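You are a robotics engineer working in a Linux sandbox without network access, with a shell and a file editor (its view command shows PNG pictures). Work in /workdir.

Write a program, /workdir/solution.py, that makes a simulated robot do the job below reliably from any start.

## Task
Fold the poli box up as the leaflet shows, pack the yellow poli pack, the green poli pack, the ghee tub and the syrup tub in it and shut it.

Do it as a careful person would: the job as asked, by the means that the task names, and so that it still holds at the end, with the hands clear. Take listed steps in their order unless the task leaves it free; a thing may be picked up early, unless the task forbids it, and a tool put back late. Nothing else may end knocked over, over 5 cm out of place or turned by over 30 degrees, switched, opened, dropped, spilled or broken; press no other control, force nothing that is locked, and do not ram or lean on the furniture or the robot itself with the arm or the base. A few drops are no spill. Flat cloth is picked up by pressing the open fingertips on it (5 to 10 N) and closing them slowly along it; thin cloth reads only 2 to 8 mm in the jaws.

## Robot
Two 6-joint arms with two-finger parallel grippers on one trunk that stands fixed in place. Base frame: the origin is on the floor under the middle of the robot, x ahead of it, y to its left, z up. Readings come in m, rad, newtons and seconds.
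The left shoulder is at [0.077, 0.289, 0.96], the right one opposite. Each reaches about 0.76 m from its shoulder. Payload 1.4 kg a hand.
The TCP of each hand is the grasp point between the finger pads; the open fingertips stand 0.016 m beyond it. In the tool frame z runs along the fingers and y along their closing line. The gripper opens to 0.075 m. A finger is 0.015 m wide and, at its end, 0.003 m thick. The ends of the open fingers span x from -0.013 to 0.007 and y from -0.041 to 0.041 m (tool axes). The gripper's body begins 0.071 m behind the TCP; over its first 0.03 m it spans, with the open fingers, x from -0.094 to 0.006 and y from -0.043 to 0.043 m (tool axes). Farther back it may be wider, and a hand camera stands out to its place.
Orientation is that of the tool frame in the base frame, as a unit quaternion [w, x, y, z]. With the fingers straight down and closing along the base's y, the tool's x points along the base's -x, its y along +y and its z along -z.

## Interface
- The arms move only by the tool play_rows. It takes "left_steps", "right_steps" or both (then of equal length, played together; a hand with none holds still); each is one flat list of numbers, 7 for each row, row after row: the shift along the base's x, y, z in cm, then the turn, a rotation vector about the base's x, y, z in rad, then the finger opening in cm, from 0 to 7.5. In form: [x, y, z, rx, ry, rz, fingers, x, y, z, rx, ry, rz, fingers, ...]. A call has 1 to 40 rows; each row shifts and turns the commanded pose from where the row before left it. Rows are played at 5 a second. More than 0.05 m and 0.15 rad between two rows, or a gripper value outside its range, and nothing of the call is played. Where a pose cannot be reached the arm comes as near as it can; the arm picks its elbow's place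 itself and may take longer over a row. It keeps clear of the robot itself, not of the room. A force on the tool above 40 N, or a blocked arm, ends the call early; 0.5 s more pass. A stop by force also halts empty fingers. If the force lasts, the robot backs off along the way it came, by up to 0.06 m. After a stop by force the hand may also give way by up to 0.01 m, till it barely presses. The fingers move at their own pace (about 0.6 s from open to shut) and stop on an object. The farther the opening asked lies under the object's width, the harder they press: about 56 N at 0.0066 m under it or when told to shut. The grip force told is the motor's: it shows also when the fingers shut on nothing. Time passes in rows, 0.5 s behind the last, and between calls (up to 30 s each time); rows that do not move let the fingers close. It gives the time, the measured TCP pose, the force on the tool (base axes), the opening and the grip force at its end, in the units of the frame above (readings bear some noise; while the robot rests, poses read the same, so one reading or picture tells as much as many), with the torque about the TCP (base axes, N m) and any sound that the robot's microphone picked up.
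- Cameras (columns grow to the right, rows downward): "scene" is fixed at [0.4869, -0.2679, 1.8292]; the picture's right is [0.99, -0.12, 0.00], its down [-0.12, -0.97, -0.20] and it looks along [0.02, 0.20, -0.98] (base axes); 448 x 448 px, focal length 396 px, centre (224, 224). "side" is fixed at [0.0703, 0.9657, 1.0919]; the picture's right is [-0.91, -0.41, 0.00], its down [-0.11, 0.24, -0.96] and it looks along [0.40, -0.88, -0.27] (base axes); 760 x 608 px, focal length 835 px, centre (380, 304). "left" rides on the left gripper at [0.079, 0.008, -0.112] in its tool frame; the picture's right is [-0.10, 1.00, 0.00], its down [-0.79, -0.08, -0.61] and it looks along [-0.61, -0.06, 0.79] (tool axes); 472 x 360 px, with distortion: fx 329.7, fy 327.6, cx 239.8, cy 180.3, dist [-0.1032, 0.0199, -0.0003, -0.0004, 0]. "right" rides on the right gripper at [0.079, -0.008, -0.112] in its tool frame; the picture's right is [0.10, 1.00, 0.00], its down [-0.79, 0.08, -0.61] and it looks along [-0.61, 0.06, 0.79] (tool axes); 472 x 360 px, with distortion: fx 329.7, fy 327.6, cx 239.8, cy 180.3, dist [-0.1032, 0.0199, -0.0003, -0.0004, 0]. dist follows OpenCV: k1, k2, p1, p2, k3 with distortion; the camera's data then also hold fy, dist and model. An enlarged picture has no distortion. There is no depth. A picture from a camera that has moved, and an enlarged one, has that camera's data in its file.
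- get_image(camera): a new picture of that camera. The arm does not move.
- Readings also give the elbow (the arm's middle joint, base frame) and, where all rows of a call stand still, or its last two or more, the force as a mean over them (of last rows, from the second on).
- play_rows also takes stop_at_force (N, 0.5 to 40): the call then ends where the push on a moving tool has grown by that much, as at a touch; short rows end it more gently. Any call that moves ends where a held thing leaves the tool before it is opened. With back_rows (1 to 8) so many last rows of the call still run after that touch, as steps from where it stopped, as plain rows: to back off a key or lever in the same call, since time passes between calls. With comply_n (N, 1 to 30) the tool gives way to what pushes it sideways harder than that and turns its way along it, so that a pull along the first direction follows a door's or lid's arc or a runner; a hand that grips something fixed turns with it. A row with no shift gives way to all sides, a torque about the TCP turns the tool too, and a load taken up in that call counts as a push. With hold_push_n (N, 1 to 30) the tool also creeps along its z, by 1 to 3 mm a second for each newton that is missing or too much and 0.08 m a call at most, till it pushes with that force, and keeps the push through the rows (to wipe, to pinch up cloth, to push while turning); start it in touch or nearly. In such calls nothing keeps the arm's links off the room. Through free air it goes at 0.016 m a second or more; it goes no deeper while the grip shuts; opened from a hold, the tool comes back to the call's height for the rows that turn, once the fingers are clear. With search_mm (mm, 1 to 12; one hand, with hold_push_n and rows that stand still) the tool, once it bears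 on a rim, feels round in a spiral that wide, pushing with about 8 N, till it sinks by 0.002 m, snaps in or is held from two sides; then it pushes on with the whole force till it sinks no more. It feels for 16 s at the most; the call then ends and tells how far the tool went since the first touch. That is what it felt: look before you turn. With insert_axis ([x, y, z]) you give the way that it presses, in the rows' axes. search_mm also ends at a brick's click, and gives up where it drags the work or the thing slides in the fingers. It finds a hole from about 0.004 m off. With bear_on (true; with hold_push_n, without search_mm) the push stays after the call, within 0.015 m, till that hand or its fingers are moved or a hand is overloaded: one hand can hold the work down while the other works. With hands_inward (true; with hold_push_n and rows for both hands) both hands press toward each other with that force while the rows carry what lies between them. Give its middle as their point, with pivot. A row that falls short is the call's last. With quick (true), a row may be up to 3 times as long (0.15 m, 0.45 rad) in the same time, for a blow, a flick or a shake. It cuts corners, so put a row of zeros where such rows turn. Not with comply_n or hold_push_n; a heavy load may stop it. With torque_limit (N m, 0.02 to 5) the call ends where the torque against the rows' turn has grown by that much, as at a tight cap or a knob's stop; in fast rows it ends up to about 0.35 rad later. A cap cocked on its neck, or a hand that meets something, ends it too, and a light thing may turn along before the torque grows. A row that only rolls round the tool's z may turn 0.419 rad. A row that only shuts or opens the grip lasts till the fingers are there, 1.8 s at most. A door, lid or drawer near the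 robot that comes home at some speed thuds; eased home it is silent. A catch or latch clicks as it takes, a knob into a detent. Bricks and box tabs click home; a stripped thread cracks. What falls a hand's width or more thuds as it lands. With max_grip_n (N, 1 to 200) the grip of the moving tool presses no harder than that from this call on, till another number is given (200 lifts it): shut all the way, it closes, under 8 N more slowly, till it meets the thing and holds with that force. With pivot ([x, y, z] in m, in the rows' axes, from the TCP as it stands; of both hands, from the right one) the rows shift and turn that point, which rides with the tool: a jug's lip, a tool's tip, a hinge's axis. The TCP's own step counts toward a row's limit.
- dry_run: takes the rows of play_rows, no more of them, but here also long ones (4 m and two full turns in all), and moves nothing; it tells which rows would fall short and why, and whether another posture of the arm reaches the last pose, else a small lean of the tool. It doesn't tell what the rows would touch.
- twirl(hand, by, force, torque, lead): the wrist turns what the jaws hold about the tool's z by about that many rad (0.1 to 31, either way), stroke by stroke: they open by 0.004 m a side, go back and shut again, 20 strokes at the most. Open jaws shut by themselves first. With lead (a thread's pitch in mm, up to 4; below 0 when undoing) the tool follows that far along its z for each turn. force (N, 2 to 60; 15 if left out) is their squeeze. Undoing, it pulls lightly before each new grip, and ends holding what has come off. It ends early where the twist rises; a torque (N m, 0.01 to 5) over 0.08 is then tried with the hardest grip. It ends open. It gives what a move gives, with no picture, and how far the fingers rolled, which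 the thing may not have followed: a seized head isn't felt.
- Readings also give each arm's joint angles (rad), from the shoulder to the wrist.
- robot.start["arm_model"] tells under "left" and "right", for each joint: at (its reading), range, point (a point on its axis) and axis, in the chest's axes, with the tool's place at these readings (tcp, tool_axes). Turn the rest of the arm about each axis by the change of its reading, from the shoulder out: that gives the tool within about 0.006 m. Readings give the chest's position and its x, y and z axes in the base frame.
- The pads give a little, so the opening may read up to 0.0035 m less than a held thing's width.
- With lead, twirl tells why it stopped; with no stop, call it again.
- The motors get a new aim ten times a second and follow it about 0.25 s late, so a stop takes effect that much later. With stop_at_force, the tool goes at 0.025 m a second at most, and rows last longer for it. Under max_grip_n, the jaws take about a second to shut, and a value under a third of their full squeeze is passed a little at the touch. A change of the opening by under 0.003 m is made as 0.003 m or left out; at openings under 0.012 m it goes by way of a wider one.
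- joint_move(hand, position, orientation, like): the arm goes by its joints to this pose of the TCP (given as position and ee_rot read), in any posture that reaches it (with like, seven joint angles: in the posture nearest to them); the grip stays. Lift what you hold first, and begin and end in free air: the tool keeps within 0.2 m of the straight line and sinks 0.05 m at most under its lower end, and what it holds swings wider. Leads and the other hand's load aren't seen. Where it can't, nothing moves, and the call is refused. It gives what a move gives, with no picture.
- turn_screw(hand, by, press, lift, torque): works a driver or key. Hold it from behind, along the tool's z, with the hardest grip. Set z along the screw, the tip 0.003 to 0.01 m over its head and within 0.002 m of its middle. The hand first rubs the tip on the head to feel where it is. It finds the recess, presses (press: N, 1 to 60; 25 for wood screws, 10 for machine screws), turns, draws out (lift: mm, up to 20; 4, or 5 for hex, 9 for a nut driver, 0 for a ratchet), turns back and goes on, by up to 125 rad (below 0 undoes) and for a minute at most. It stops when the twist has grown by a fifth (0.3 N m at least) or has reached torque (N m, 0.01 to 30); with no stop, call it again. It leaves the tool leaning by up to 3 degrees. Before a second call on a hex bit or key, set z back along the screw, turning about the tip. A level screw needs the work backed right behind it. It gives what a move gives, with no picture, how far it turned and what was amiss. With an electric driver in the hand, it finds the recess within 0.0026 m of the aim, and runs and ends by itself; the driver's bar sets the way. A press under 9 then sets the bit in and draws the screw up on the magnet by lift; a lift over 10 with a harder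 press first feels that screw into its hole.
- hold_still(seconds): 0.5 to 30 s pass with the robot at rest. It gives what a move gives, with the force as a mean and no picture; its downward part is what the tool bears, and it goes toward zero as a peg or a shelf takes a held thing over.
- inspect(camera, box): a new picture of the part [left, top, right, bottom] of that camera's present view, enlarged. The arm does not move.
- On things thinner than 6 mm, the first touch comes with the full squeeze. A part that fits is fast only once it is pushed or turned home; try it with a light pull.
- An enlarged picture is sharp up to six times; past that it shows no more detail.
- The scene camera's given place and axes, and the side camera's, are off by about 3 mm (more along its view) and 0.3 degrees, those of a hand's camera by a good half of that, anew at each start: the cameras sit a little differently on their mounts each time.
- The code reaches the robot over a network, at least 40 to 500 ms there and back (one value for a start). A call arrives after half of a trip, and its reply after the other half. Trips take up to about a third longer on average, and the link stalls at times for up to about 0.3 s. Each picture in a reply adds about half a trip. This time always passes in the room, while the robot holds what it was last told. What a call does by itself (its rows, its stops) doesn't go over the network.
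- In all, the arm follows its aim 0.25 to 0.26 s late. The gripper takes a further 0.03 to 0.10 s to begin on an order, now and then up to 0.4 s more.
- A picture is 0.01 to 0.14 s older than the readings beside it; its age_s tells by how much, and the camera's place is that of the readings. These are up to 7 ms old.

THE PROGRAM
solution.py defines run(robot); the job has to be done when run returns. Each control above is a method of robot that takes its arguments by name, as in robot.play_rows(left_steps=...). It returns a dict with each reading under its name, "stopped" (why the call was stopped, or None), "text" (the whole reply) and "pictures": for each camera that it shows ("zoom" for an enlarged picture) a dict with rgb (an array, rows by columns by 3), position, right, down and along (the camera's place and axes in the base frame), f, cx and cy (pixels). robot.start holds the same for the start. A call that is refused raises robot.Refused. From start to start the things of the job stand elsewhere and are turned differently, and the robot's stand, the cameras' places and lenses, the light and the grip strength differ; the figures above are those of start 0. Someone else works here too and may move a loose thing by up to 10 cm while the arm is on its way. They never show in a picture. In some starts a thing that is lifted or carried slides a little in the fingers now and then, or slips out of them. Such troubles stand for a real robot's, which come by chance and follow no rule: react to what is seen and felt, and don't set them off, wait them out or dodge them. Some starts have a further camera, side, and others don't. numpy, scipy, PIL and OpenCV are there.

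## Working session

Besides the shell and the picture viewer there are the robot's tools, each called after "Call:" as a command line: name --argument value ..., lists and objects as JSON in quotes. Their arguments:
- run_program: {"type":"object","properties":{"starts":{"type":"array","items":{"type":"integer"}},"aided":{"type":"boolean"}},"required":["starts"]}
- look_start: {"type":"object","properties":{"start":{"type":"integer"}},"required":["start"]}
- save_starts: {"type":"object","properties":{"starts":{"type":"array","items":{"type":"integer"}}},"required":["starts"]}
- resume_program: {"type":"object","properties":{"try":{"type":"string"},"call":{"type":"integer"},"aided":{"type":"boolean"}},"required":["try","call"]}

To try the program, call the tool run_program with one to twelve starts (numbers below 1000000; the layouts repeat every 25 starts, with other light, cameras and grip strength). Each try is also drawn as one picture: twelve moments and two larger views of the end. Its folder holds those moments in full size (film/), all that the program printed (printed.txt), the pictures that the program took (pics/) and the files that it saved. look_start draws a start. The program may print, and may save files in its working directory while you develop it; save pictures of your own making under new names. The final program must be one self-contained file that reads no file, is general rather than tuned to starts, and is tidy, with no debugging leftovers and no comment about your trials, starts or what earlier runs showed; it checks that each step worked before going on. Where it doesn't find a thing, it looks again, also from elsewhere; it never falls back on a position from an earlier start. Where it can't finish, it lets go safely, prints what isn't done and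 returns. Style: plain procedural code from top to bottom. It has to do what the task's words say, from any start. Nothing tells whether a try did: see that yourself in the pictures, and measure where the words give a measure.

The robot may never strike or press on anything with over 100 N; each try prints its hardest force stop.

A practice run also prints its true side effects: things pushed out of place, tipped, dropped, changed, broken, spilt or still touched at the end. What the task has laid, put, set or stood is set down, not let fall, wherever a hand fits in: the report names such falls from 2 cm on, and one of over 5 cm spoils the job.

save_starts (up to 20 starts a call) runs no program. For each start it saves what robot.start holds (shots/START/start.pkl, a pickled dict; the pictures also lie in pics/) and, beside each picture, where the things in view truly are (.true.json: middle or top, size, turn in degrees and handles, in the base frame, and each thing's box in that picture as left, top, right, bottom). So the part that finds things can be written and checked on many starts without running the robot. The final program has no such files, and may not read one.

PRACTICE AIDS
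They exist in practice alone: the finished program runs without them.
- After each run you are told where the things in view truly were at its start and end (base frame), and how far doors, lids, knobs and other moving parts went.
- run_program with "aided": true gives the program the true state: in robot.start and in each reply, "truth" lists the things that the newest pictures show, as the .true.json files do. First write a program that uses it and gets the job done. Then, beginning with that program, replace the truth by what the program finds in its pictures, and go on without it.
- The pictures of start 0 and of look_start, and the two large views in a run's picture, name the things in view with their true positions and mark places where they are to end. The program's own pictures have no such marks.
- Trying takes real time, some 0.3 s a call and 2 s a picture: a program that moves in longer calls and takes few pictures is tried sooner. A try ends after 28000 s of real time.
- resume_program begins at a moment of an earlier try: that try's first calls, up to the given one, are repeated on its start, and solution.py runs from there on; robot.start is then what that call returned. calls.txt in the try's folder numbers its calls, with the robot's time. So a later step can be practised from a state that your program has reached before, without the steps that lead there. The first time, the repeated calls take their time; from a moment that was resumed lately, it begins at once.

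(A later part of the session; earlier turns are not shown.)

View /workdir/tmp/a.png

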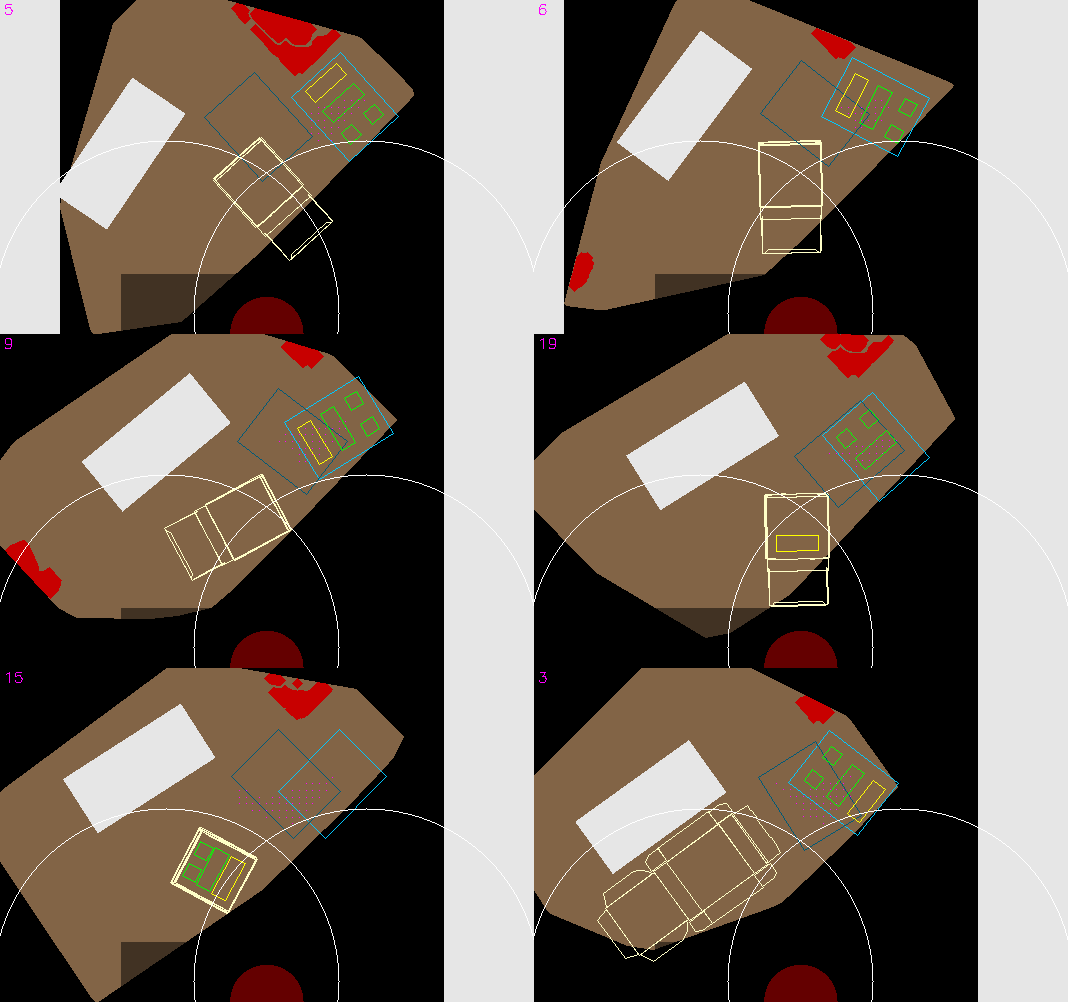

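```bash
cd /workdir && wc -l dev/*.py && cat dev/build.sh && cat tmp/allideal.sh
```

```text
   150 dev/10_geom.py
   214 dev/20_arm.py
   227 dev/25_plan.py
   135 dev/30_see.py
   150 dev/40_cal.py
   197 dev/42_room.py
   305 dev/44_track.py
   267 dev/45_slide.py
   117 dev/50_fold.py
    94 dev/52_pry.py
   158 dev/55_fold2.py
    95 dev/57_lid.py
   131 dev/60_pack.py
   108 dev/65_shut.py
    53 dev/70_run.py
   106 dev/90_dbg.py
    41 dev/base0.py
    20 dev/kin.py
     2 dev/outline.py
  2570 total
#!/bin/bash
# usage: dev/build.sh  (experiment on stdin)
cd /workdir; cat dev/[1-9]?_*.py > solution.py; cat >> solution.py; python3 -m py_compile solution.py
#!/bin/bash
# usage: allideal.sh FIRST LAST layouts...
cd /workdir; export OMP_NUM_THREADS=1 SNAP=1; a=$1; b=$2; shift 2
rm -rf tmp/snap; mkdir tmp/snap; cp dev/[1-9]?_*.py tmp/snap/
printf '%s\n' "$@" | xargs -P ${P:-2} -I{} nice python3 tmp/ideal.py $a $b {} >/dev/null 2>&1
```

```bash
cd /workdir && cat dev/60_pack.py
```

```text
# ---------------------------------------------------------------- packing

GRIP_HEIGHT = 10.0  # of the fingertips above the bottom of what they hold
TILTS = (-25, -14, 0, 14, 28)


def pick_options(name, hands=HANDS):
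    half, options = GOODS[name][0], []
    for tilt in TILTS:
        for yaw, sway in [(y, s) for y in (0, 180) for s in (-9, 0, 9)] if half is PACK else [(y, 0) for y in range(0, 360, 30)]:
            axes = turn(EZ, yaw) @ turn(EX, sway) @ turn(EY, tilt) @ DOWN
            grip = on_thing(S["goods"][name], EZ * GRIP_HEIGHT, axes, 2 * half[1] + 20)
            options += [(abs(tilt) / 4 + abs(sway), hand, [raised(grip, 95), grip], tilt) for hand in hands]
    return options


def goal(name, quarter):
    """Where a thing is to lie, with the rows in the box turned by so many right angles. The front stays free for the flap."""
    return np.r_[to_world(turn(EZ, 90 * quarter) @ [*GOODS[name][1], CARD] + EY * 9), S["box"][3] + quarter * np.pi / 2]


def place_options(name, quarters, hands=HANDS, tilts=TILTS):
    half, options = GOODS[name][0], []
    for tilt in tilts:
        for quarter in quarters:
            for yaw in (0, 180) if half is PACK else (90, 270):
                axes = turn(EZ, yaw) @ turn(EY, max(tilt, -18)) @ DOWN
                grip = on_thing(goal(name, quarter), EZ * GRIP_HEIGHT, axes, 2 * half[1] + 7)
                options += [(0, hand, [raised(grip, 95), grip], (tilt, quarter)) for hand in hands]
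    return options


def others(name):
    return [solid(pose, GOODS[k][0]) for k, pose in S["goods"].items() if k != name]


def pack_plan(name):
    """The merit of the best way to take a thing and lay it in the box, and the two options."""
    picks, places = rank(pick_options(name), panels() + others(name), enough=10), rank(place_options(name, S["quarters"]), panels(), enough=4)
    pairs = [(a[0] + b[0], a[1], b[1]) for a in picks for b in places if a[1][1] == b[1][1] and a[1][3] == b[1][3][0]]
    return max(pairs, key=lambda pair: pair[0], default=(-np.inf, None, None))


def bring_together(names):
    """Slide the box and the tray to where one hand can take the things of these names from the one to the other."""
    def picking(trays, hand):
        merits = np.array([rough_merits(pick_options(k, [hand]), S["tray"], trays, [], others(k), 10) if carrier(k) == "tray"
                           else np.zeros(len(trays)) for k in names])
        return merits[0] + np.maximum(merits[1:], -12).sum(0) / 2

    boxes, box_ways, box_route = ways("box")
    trays, tray_ways, _ = ways("tray", np.full(PLAN[3:], 900.0))
    boxes, box_ways, trays, tray_ways = boxes[::3], box_ways[::3], trays[::3], tray_ways[::3]
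    boxes, box_ways = np.vstack([S["box"], boxes]), np.r_[0, box_ways + 0.15]
    low = shape_of("box")
    best = (-np.inf, None, None)
    for hand in HANDS:
        placing = np.max([np.min([rough_merits(place_options(k, [quarter], [hand], (-14, 0)), S["box"], boxes, [], panels(), 4)
                                  for k in names], 0) for quarter in S["quarters"]], 0) * 2 - 15 * box_ways
        taking = picking(trays, hand) - 15 * tray_ways
        chosen = spread(trays, taking, 250)
        for k in spread(boxes, placing, 250) if len(chosen) else []:
            points = to_world(low[low[:, 2] < 70], boxes[k])[:, None] - trays[chosen, :3]
            c, s = np.cos(trays[chosen, 3]), np.sin(trays[chosen, 3])
            gaps = np.maximum(np.abs(points[..., 0] * c + points[..., 1] * s) / MM - TRAY[0],
                              np.abs(points[..., 1] * c - points[..., 0] * s) / MM - TRAY[1]).min(0)
            total = np.where(gaps > 16, placing[k] + taking[chosen] + np.minimum(gaps, 40) / 8, -np.inf)
            best = max(best, (total.max(), boxes[k], hand), key=lambda entry: entry[0])
    if best[1] is None:
        raise Setback("no hand can reach both the box and the " + names[0])
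    slide("box", box_route(best[1]))
    trays, lengths, route = ways("tray")
    start, best, merits = S["tray"], (pack_plan(names[0])[0], S["tray"]), picking(trays, best[2]) - 15 * lengths
    for k in spread(trays, merits, 25):
        shift("tray", trays[k])
        merit = pack_plan(names[0])[0]
        shift("tray", start)
        if merit > best[0] + 2:
            best = merit, trays[k]
        if best[0] > 2:
            break
    slide("tray", route(best[1]))


def pack_one(name, pick, place):
    hand, start = pick[1], S["goods"][name]
    travel(hand, pick[2][0])
    if not measure(name, corrected(hand_picture(hand)), 0.016, 8):
        raise Setback("the " + name + " is not where it was")
    above, grip = (carried(pose, start, S["goods"][name]) for pose in pick[2])
    move(hand, above, grip, step=8)
    play({hand: [(*grip[:2], 0.0, NO_LOAD)] * 7}, max_grip_n=12)
    move(hand, (*above[:2], 0.0, NO_LOAD), step=10, carrying=True)
    if abs(gap(hand) - 2 * GOODS[name][0][1]) > 6:
        raise Setback("the " + name + " is not in the hand")
    above, grip = place[2]
    travel(hand, (*above[:2], 0.0, NO_LOAD), 100, carrying=True)
    S["goods"][name], S["quarters"] = goal(name, place[3][1]), [place[3][1]]
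    move(hand, (*grip[:2], 0.0, NO_LOAD), step=6, carrying=True)
    play({hand: [grip] * 3}, max_grip_n=200)
    move(hand, above, step=8)
    park(hand)


def in_place(name):
    off = S["goods"][name] - goal(name, S["quarters"][0])
    return np.linalg.norm(off[:2]) < 0.016 and (GOODS[name][0] is TUB or abs(np.sin(off[3])) < 0.2)


def pack_goods():
    for name in GOODS:
        for _ in range(5):
            try:
                look_at(name)
                if pack_plan(name)[0] < 0:
                    bring_together([k for k in GOODS if k not in S["packed"]])
                    look_at(name)
                _, pick, place = pack_plan(name)
                if pick:
                    pack_one(name, pick, place)
            except Setback as reason:
                recover(reason)
            look_at("box")
            look_at(name)
            if in_place(name):
                break
        if carrier(name) != "box":
            raise Trouble("the " + name + " is not packed")
        S["packed"].append(name)
```

```bash
cd /workdir && cat dev/45_slide.py
```

```text
# ---------------------------------------------------------------- sliding the box and the tray

GRID = np.array([0.02, 0.02, 0, np.radians(10)])
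WAY = np.array([1, 1, 0, 0.15])  # what a shift and a turn count toward the length of a way


def shape_of(name):
    if name == "box":
        return outline_points(S["angles"], step=30)
    rim = along_outline(footprint(np.zeros(4), TRAY)[:, :2] / MM, 15)[0]
    return np.c_[rim, np.full(len(rim), 40)]


def carried(pose, start, end):
    """Where a pose that keeps its place on a thing is when the thing has been moved."""
    M = rot(EZ * (end[3] - start[3]))
    return end[:3] + M @ (pose[0] - start[:3]), M @ pose[1], pose[2], (pose[3].reshape(2, 3) @ M.T).ravel()


def carried_solids(solids, start, end):
    M = rot(EZ * (end[3] - start[3]))
    return [(A @ M.T, b + A @ (M.T @ end[:3] - start[:3]), *rest) for A, b, *rest in solids]


def shift(name, pose):
    """Take note that the box or the tray has moved, with what lies on it."""
    for k in [k for k in S["goods"] if carrier(k) == name]:
        S["goods"][k] = np.r_[to_world(in_frame(S[name], S["goods"][k][:3]), pose), S["goods"][k][3] + pose[3] - S[name][3]]
    S[name] = pose


def standing_sides():
    return [name for name in SIDES if S["angles"][name] > 70 and S["angles"]["back wall"] + S["angles"]["lid"] < 120]


def ways(name, floor=None):
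    """The poses to which the box or the tray can be slid, the lengths of the ways, and a function that gives a way."""
    turns = 18 if name == "tray" or standing_sides() else 0
    index = np.mgrid[-25:26, -30:31, 0:1, -turns:turns + 1][:, :, :, 0]
    poses, points, floor = S[name] + np.moveaxis(index, 0, -1) * GRID, shape_of(name), floor_room(name) if floor is None else floor
    reach = np.min([np.linalg.norm((poses[:, :, 0, :3] - foot)[..., :2], axis=-1) for foot, _ in S["feet"].values()], 0)
    near = (S["top"][cells(poses[:, :, 0])] > 60) & (reach < max(0.62, reach[25, 30] + 0.02))
    near[25, 30] = True
    room = np.full(poses.shape[:3], -np.inf)
    for k in range(room.shape[2]):
        room[near, k] = elbow_room(name, poses[near, k], points, floor)
    free = room > min(room[25, 30, turns] - 2, 8)
    number = np.pad(np.where(free, np.cumsum(free).reshape(free.shape) - 1, -1), 1, constant_values=-1)
    poses, room, links = poses[free], room[free], []
    for step in np.mgrid[-1:2, -1:2, -1:2].reshape(3, -1).T[:13]:
        a, b = number.ravel(), np.roll(number, step, (0, 1, 2)).ravel()
        a, b = a[(a >= 0) & (b >= 0)], b[(a >= 0) & (b >= 0)]
        links.append((np.linalg.norm((poses[a] - poses[b]) * WAY, axis=1) * (1 + 40 / np.maximum(room[[a, b]].min(0), 2) ** 1.5), a, b))
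    length, a, b = (np.concatenate(column) for column in zip(*links))
    grips, banned = handles(name), np.zeros(len(poses), bool)

    def spanned():
        open_ = ~banned[a] & ~banned[b]
        return dijkstra(sparse.csr_matrix((length[open_], (a[open_], b[open_])), (len(poses),) * 2), False, number[26, 31, turns + 1], True)

    def route(pose):
        """The way to a pose, along all of which a hand can take the thing, or None."""
        for _ in range(6):
            lengths, before = spanned()
            chain = [np.linalg.norm((poses - pose) * WAY, axis=1).argmin()]
            if np.isinf(lengths[chain[0]]):
                break
            while before[chain[-1]] >= 0:
                chain.append(before[chain[-1]])
            path, done = poses[chain[::-1]], 0
            while done < len(path) - 1 and (count := next_leg(grips, path[done:], 4)[1]) > 1:
                done += count - 1
            if done == len(path) - 1:
                return path
            near = np.linalg.norm((poses - path[done + 1]) * WAY, axis=1)
            banned[near < np.linalg.norm((poses - path[max(0, done - 1)]) * WAY, axis=1).clip(0, 0.05)] = True
        return None

    lengths = spanned()[0]
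    kept = np.isfinite(lengths) & ((room > 10) | (lengths == 0))
    return poses[kept], lengths[kept], route


def along(option, start, poses, fixed, riding):
    """An option's clearance when the thing that it works on, and the obstacles that ride with it, are at each of many poses."""
    hand, gaps = option[1], np.full(len(poses), -np.inf)
    p, R, opening, load = (a[0] for a in stacked([option[2]]))
    spins = Rotation.from_rotvec((poses[:, 3:] - start[3]) * EZ).as_matrix()
    p, R = (p - start[:3]) @ spins.swapaxes(1, 2) + poses[:, None, :3], spins[:, None] @ R
    fit = np.flatnonzero(inverse(hand, p, R)[1].min(1) > 0.03)
    for part in np.array_split(fit, len(fit) // 300 + 1) if len(fit) else []:
        loads = (load.reshape(-1, 3) @ spins[part].swapaxes(1, 2)).reshape(len(part), -1, 6)
        clear, middles = assess(hand, p[part], R[part], opening + 0 * loads[..., 0], loads, fixed)
        middles = (middles[:, ::2] - poses[part, None, None, :3]) @ spins[part, None] + start[:3]
        gaps[part] = np.min([clear] + [distance(middles, solid).min(1) / MM for solid in riding], 0)
    return gaps


def rough_merits(options, start, poses, fixed, riding, enough=20):
    """For each of many poses of a thing, the merit of the best option for one hand."""
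    merits = np.full(len(poses), -np.inf)
    for option in sorted(options, key=lambda option: option[0]):
        open_ = np.flatnonzero(merits < 0.7 * enough - option[0])
        if len(open_):
            gaps = along(option, start, poses[open_], fixed, riding)
            merits[open_] = np.maximum(merits[open_], np.where(gaps > 0, np.minimum(gaps, enough) - option[0], -np.inf))
    return merits


def on_thing(thing, point, axes, opening):
    """The pose with the fingertips at a point, given in the frame of a thing."""
    M = rot(EZ * thing[3])
    return thing[:3] + M @ (point - axes[:, 2] * TIP) * MM, M @ axes, float(opening), NO_LOAD


def handles(name):
    """Options to slide a thing, the fixed obstacles and those that ride with it. Its details tell how hard a hand presses."""
    grips = []
    if name == "tray":
        riding = [solid(pose, GOODS[k][0]) for k, pose in S["goods"].items() if carrier(k) == "tray"]
        rim = [(x * 128, y, 90) for x in (-1, 1) for y in (-70, 0, 70)] + [(x, y * 98, 0) for y in (-1, 1) for x in (-100, -45, 45, 100)]
        for x, y, yaw in rim:
            for flip in (0, 180):
                for tilt, sway in ((-42, 0), (-28, 0), (-14, 0), (0, 0), (20, 0), (0, -12), (0, 12), (-20, -12), (-20, 12)):
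                    axes = turn(EZ, yaw + flip) @ turn(EX, sway) @ turn(EY, tilt) @ DOWN
                    grip = on_thing(S["tray"], np.array([x, y, 4 + abs(tilt) / 10]), axes, 28)
                    grips.append((abs(tilt) / 6 + abs(sway) / 2, loaded(grip, -EZ * 3), 0))
        fixed = panels()
    else:
        for side in standing_sides():
            for y in (-55, -20, 20, 55):
                for flip in (-1, 1):
                    grips += [(abs(lean) / 5 + abs(y) / 30, tool((PANELS[side][1][0], y, 28), turn(EX, lean) @ facing(EX, flip), 30), 0)
                              for lean in (-35, -18, 0, 18, 35)]
        shut = S["angles"]["back wall"] > 45
        for x, y, z in [] if grips else [(0, -91, 51)] if shut else [(x, y, CARD + 1) for x in (-45, 0, 45) for y in (-50, 0, 50)]:
            for yaw in (90, 270) if shut else range(0, 360, 30):
                grips += [(abs(tilt) / 6 + np.hypot(x, y) / 30, tool((x, y, z + abs(tilt) / 12), turn(EZ, yaw) @ turn(EY, tilt) @ DOWN, 70), 10)
                          for tilt in (-36, -18, 0, 18)]
        fixed, riding = [tray_solid()], [] if shut else sweeping([{}], SIDES)
    options = [(cost, hand, [raised(grip, 85), grip], press) for cost, grip, press in grips for hand in HANDS]
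    return sorted(options, key=lambda option: option[0]), S[name], fixed, riding


def next_leg(grips, path, least):
    """The best option to take a thing along a path, and for how many of its poses that will do."""
    options, start, fixed, riding = grips
    best = (-np.inf, None, 0)
    moved = [(*option[:2], [carried(pose, start, path[0]) for pose in option[2]], option[3]) for option in options]
    riding = carried_solids(riding, start, path[0])
    for merit, option, _ in rank(moved, fixed + riding, least):
        if 12 * len(path) + min(merit, 15 - option[0]) > best[0]:
            gaps = along(option, path[0], path, fixed, riding)
            count = np.argmin(np.r_[gaps, 0] > least)
            best = max(best, (12 * count + gaps[:count].min(initial=15) - option[0], option, count), key=lambda entry: entry[0])
    return best[1:]


def drag(name, option, path):
    """Pinch a thing or press on it, and take it along a path."""
    _, hand, (above, grip), press = option
    travel(hand, above, 90, name)
    move(hand, grip, step=8)
    held = grip if press else (*grip[:2], 0.0, NO_LOAD)
    poses = [carried(held, path[0], pose) for pose in path]
    if press:
        push = unit((path[-1] - path[0])[:3]) * (0.35 * press + 0.4 * len(S["packed"]))
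        move(hand, loaded(held, -EZ * press), *[loaded(pose, push - EZ * press) for pose in poses], loaded(poses[-1], -EZ * press), poses[-1], step=12)
    else:
        play({hand: [(*held[:3], grip[3])] * 4})
        if not 0.8 < gap(hand) < 7:
            raise Setback("the pinch missed")
        move(hand, *poses, step=12)
    end = (*poses[-1][:2], grip[2], NO_LOAD)
    play({hand: [end] * 4})
    move(hand, raised(end, 85), step=12)


def slide(name, path):
    """Take the box or the tray along a path, with as few grips as will do."""
    if path is None:
        raise Setback("there is no way to slide the " + name)
    while len(path) > 1:
        path = np.vstack([S[name], path[1:]])
        option, count = next_leg(handles(name), path, 0)
        if count < 2:
            raise Setback("no hand can take the " + name + " farther")
        drag(name, option, path[:count])
        shift(name, path[count - 1])
        park(option[1])
        look_at(name)
        path = path[count - 1:]


def best_station(job, least, enough):
    """The merit of the best place for a job, if it has more than the least, and the way there."""
    start, (boxes, lengths, route) = S["box"], ways("box")
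    works, obstacles, holds, hold_obstacles, *shapes = job + (None, [])[len(job) - 2:]
    kept = (np.round((boxes - start)[:, [0, 1, 3]] / GRID[[0, 1, 3]]).sum(1) % 2 == 0) | (len(boxes) < 1500)
    reach = np.array([np.linalg.norm((boxes[:, :3] - foot)[:, :2], axis=1) for foot, _ in S["feet"].values()])
    kept &= (reach.max(0) < 0.68 if holds else True) & (reach.min(0) < 0.56)
    if shapes:
        kept[kept] = elbow_room("box", boxes[kept], swept(shapes)[::2], None, shapes) > 10
    boxes, costs, tried = boxes[kept], 18 * lengths[kept], []
    hopes = 50 + rough_merits(works, start, boxes, [tray_solid()], obstacles) - costs - 100 * np.maximum(reach.max(0)[kept] - 0.54, 0) * bool(holds)
    while len(boxes) and len(tried) < 70:
        k, best = hopes.argmax(), max([least] + [entry[0] for entry in tried])
        if hopes[k] <= best + 2 or len(tried) > 8 and best > enough:
            break
        S["box"] = boxes[k]
        moved = [(*option[:2], [carried(pose, start, boxes[k]) for pose in option[2]], None) for option in works]
        merit = plan(moved, carried_solids(obstacles, start, boxes[k]), holds, carried_solids(hold_obstacles, start, boxes[k]), *shapes)[0]
        S["box"] = start
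        tried.append((merit - costs[k], k))
        off = np.linalg.norm((boxes - boxes[k]) * WAY, axis=1)
        hopes = np.where(off < 0.03, -np.inf, hopes - np.clip(hopes[k] - tried[-1][0], -10, 35) * 0.7 * np.exp(-(off / 0.09) ** 2))
    for merit, k in sorted(tried, reverse=True)[:6]:
        if merit > least and (path := route(boxes[k])) is not None:
            return merit, path
    return -np.inf, None


def stow_tray():
    """Slide the tray out of the way, to where a hand can still take it. Tells whether it has moved."""
    trays, lengths, route = ways("tray")
    outlines = placed(shape_of("tray")[::3], trays)[..., :2]
    gains = np.minimum(np.linalg.norm(outlines - [0.42, 0.08], axis=-1).min(1), 0.3) - 0.12 * lengths
    better = np.argsort(-gains)[:600]
    better = better[gains[better] > gains[lengths.argmin()] + 0.02]
    options, start, fixed, riding = handles("tray")
    better = better[rough_merits(options, start, trays[better], fixed, riding) > 8]
    for k in spread(trays[better], gains[better], 4):
        if (path := route(trays[better[k]])) is not None:
            slide("tray", path)
            return True
    return False


def spread(poses, merits, count):
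    """Indices of the best poses that lie well apart."""
    merits, chosen = merits.copy(), []
    while len(chosen) < count and np.isfinite(merits).any():
        chosen.append(merits.argmax())
        merits[np.linalg.norm((poses - poses[chosen[-1]]) * WAY, axis=1) < 0.035] = -np.inf
    return np.array(chosen, int)


def ready(job, good=50):
    """Bring the box to a place where a job can be done, and give the options for the two hands."""
    for _ in range(4):
        here = job()
        merit, work, hold = plan(*here)
        if merit > good:
            break
        better, path = best_station(here, merit + 2, good)
        if max(better, merit) < good - 12 and stow_tray():
            merit, work, hold = plan(*here)
            better, path = best_station(here, merit + 2, good)
        if path is None:
            break
        slide("box", path)
        good, work = min(good, better - 8), None
    if not work:
        raise Setback("there is no room for it")
    return work, hold
```

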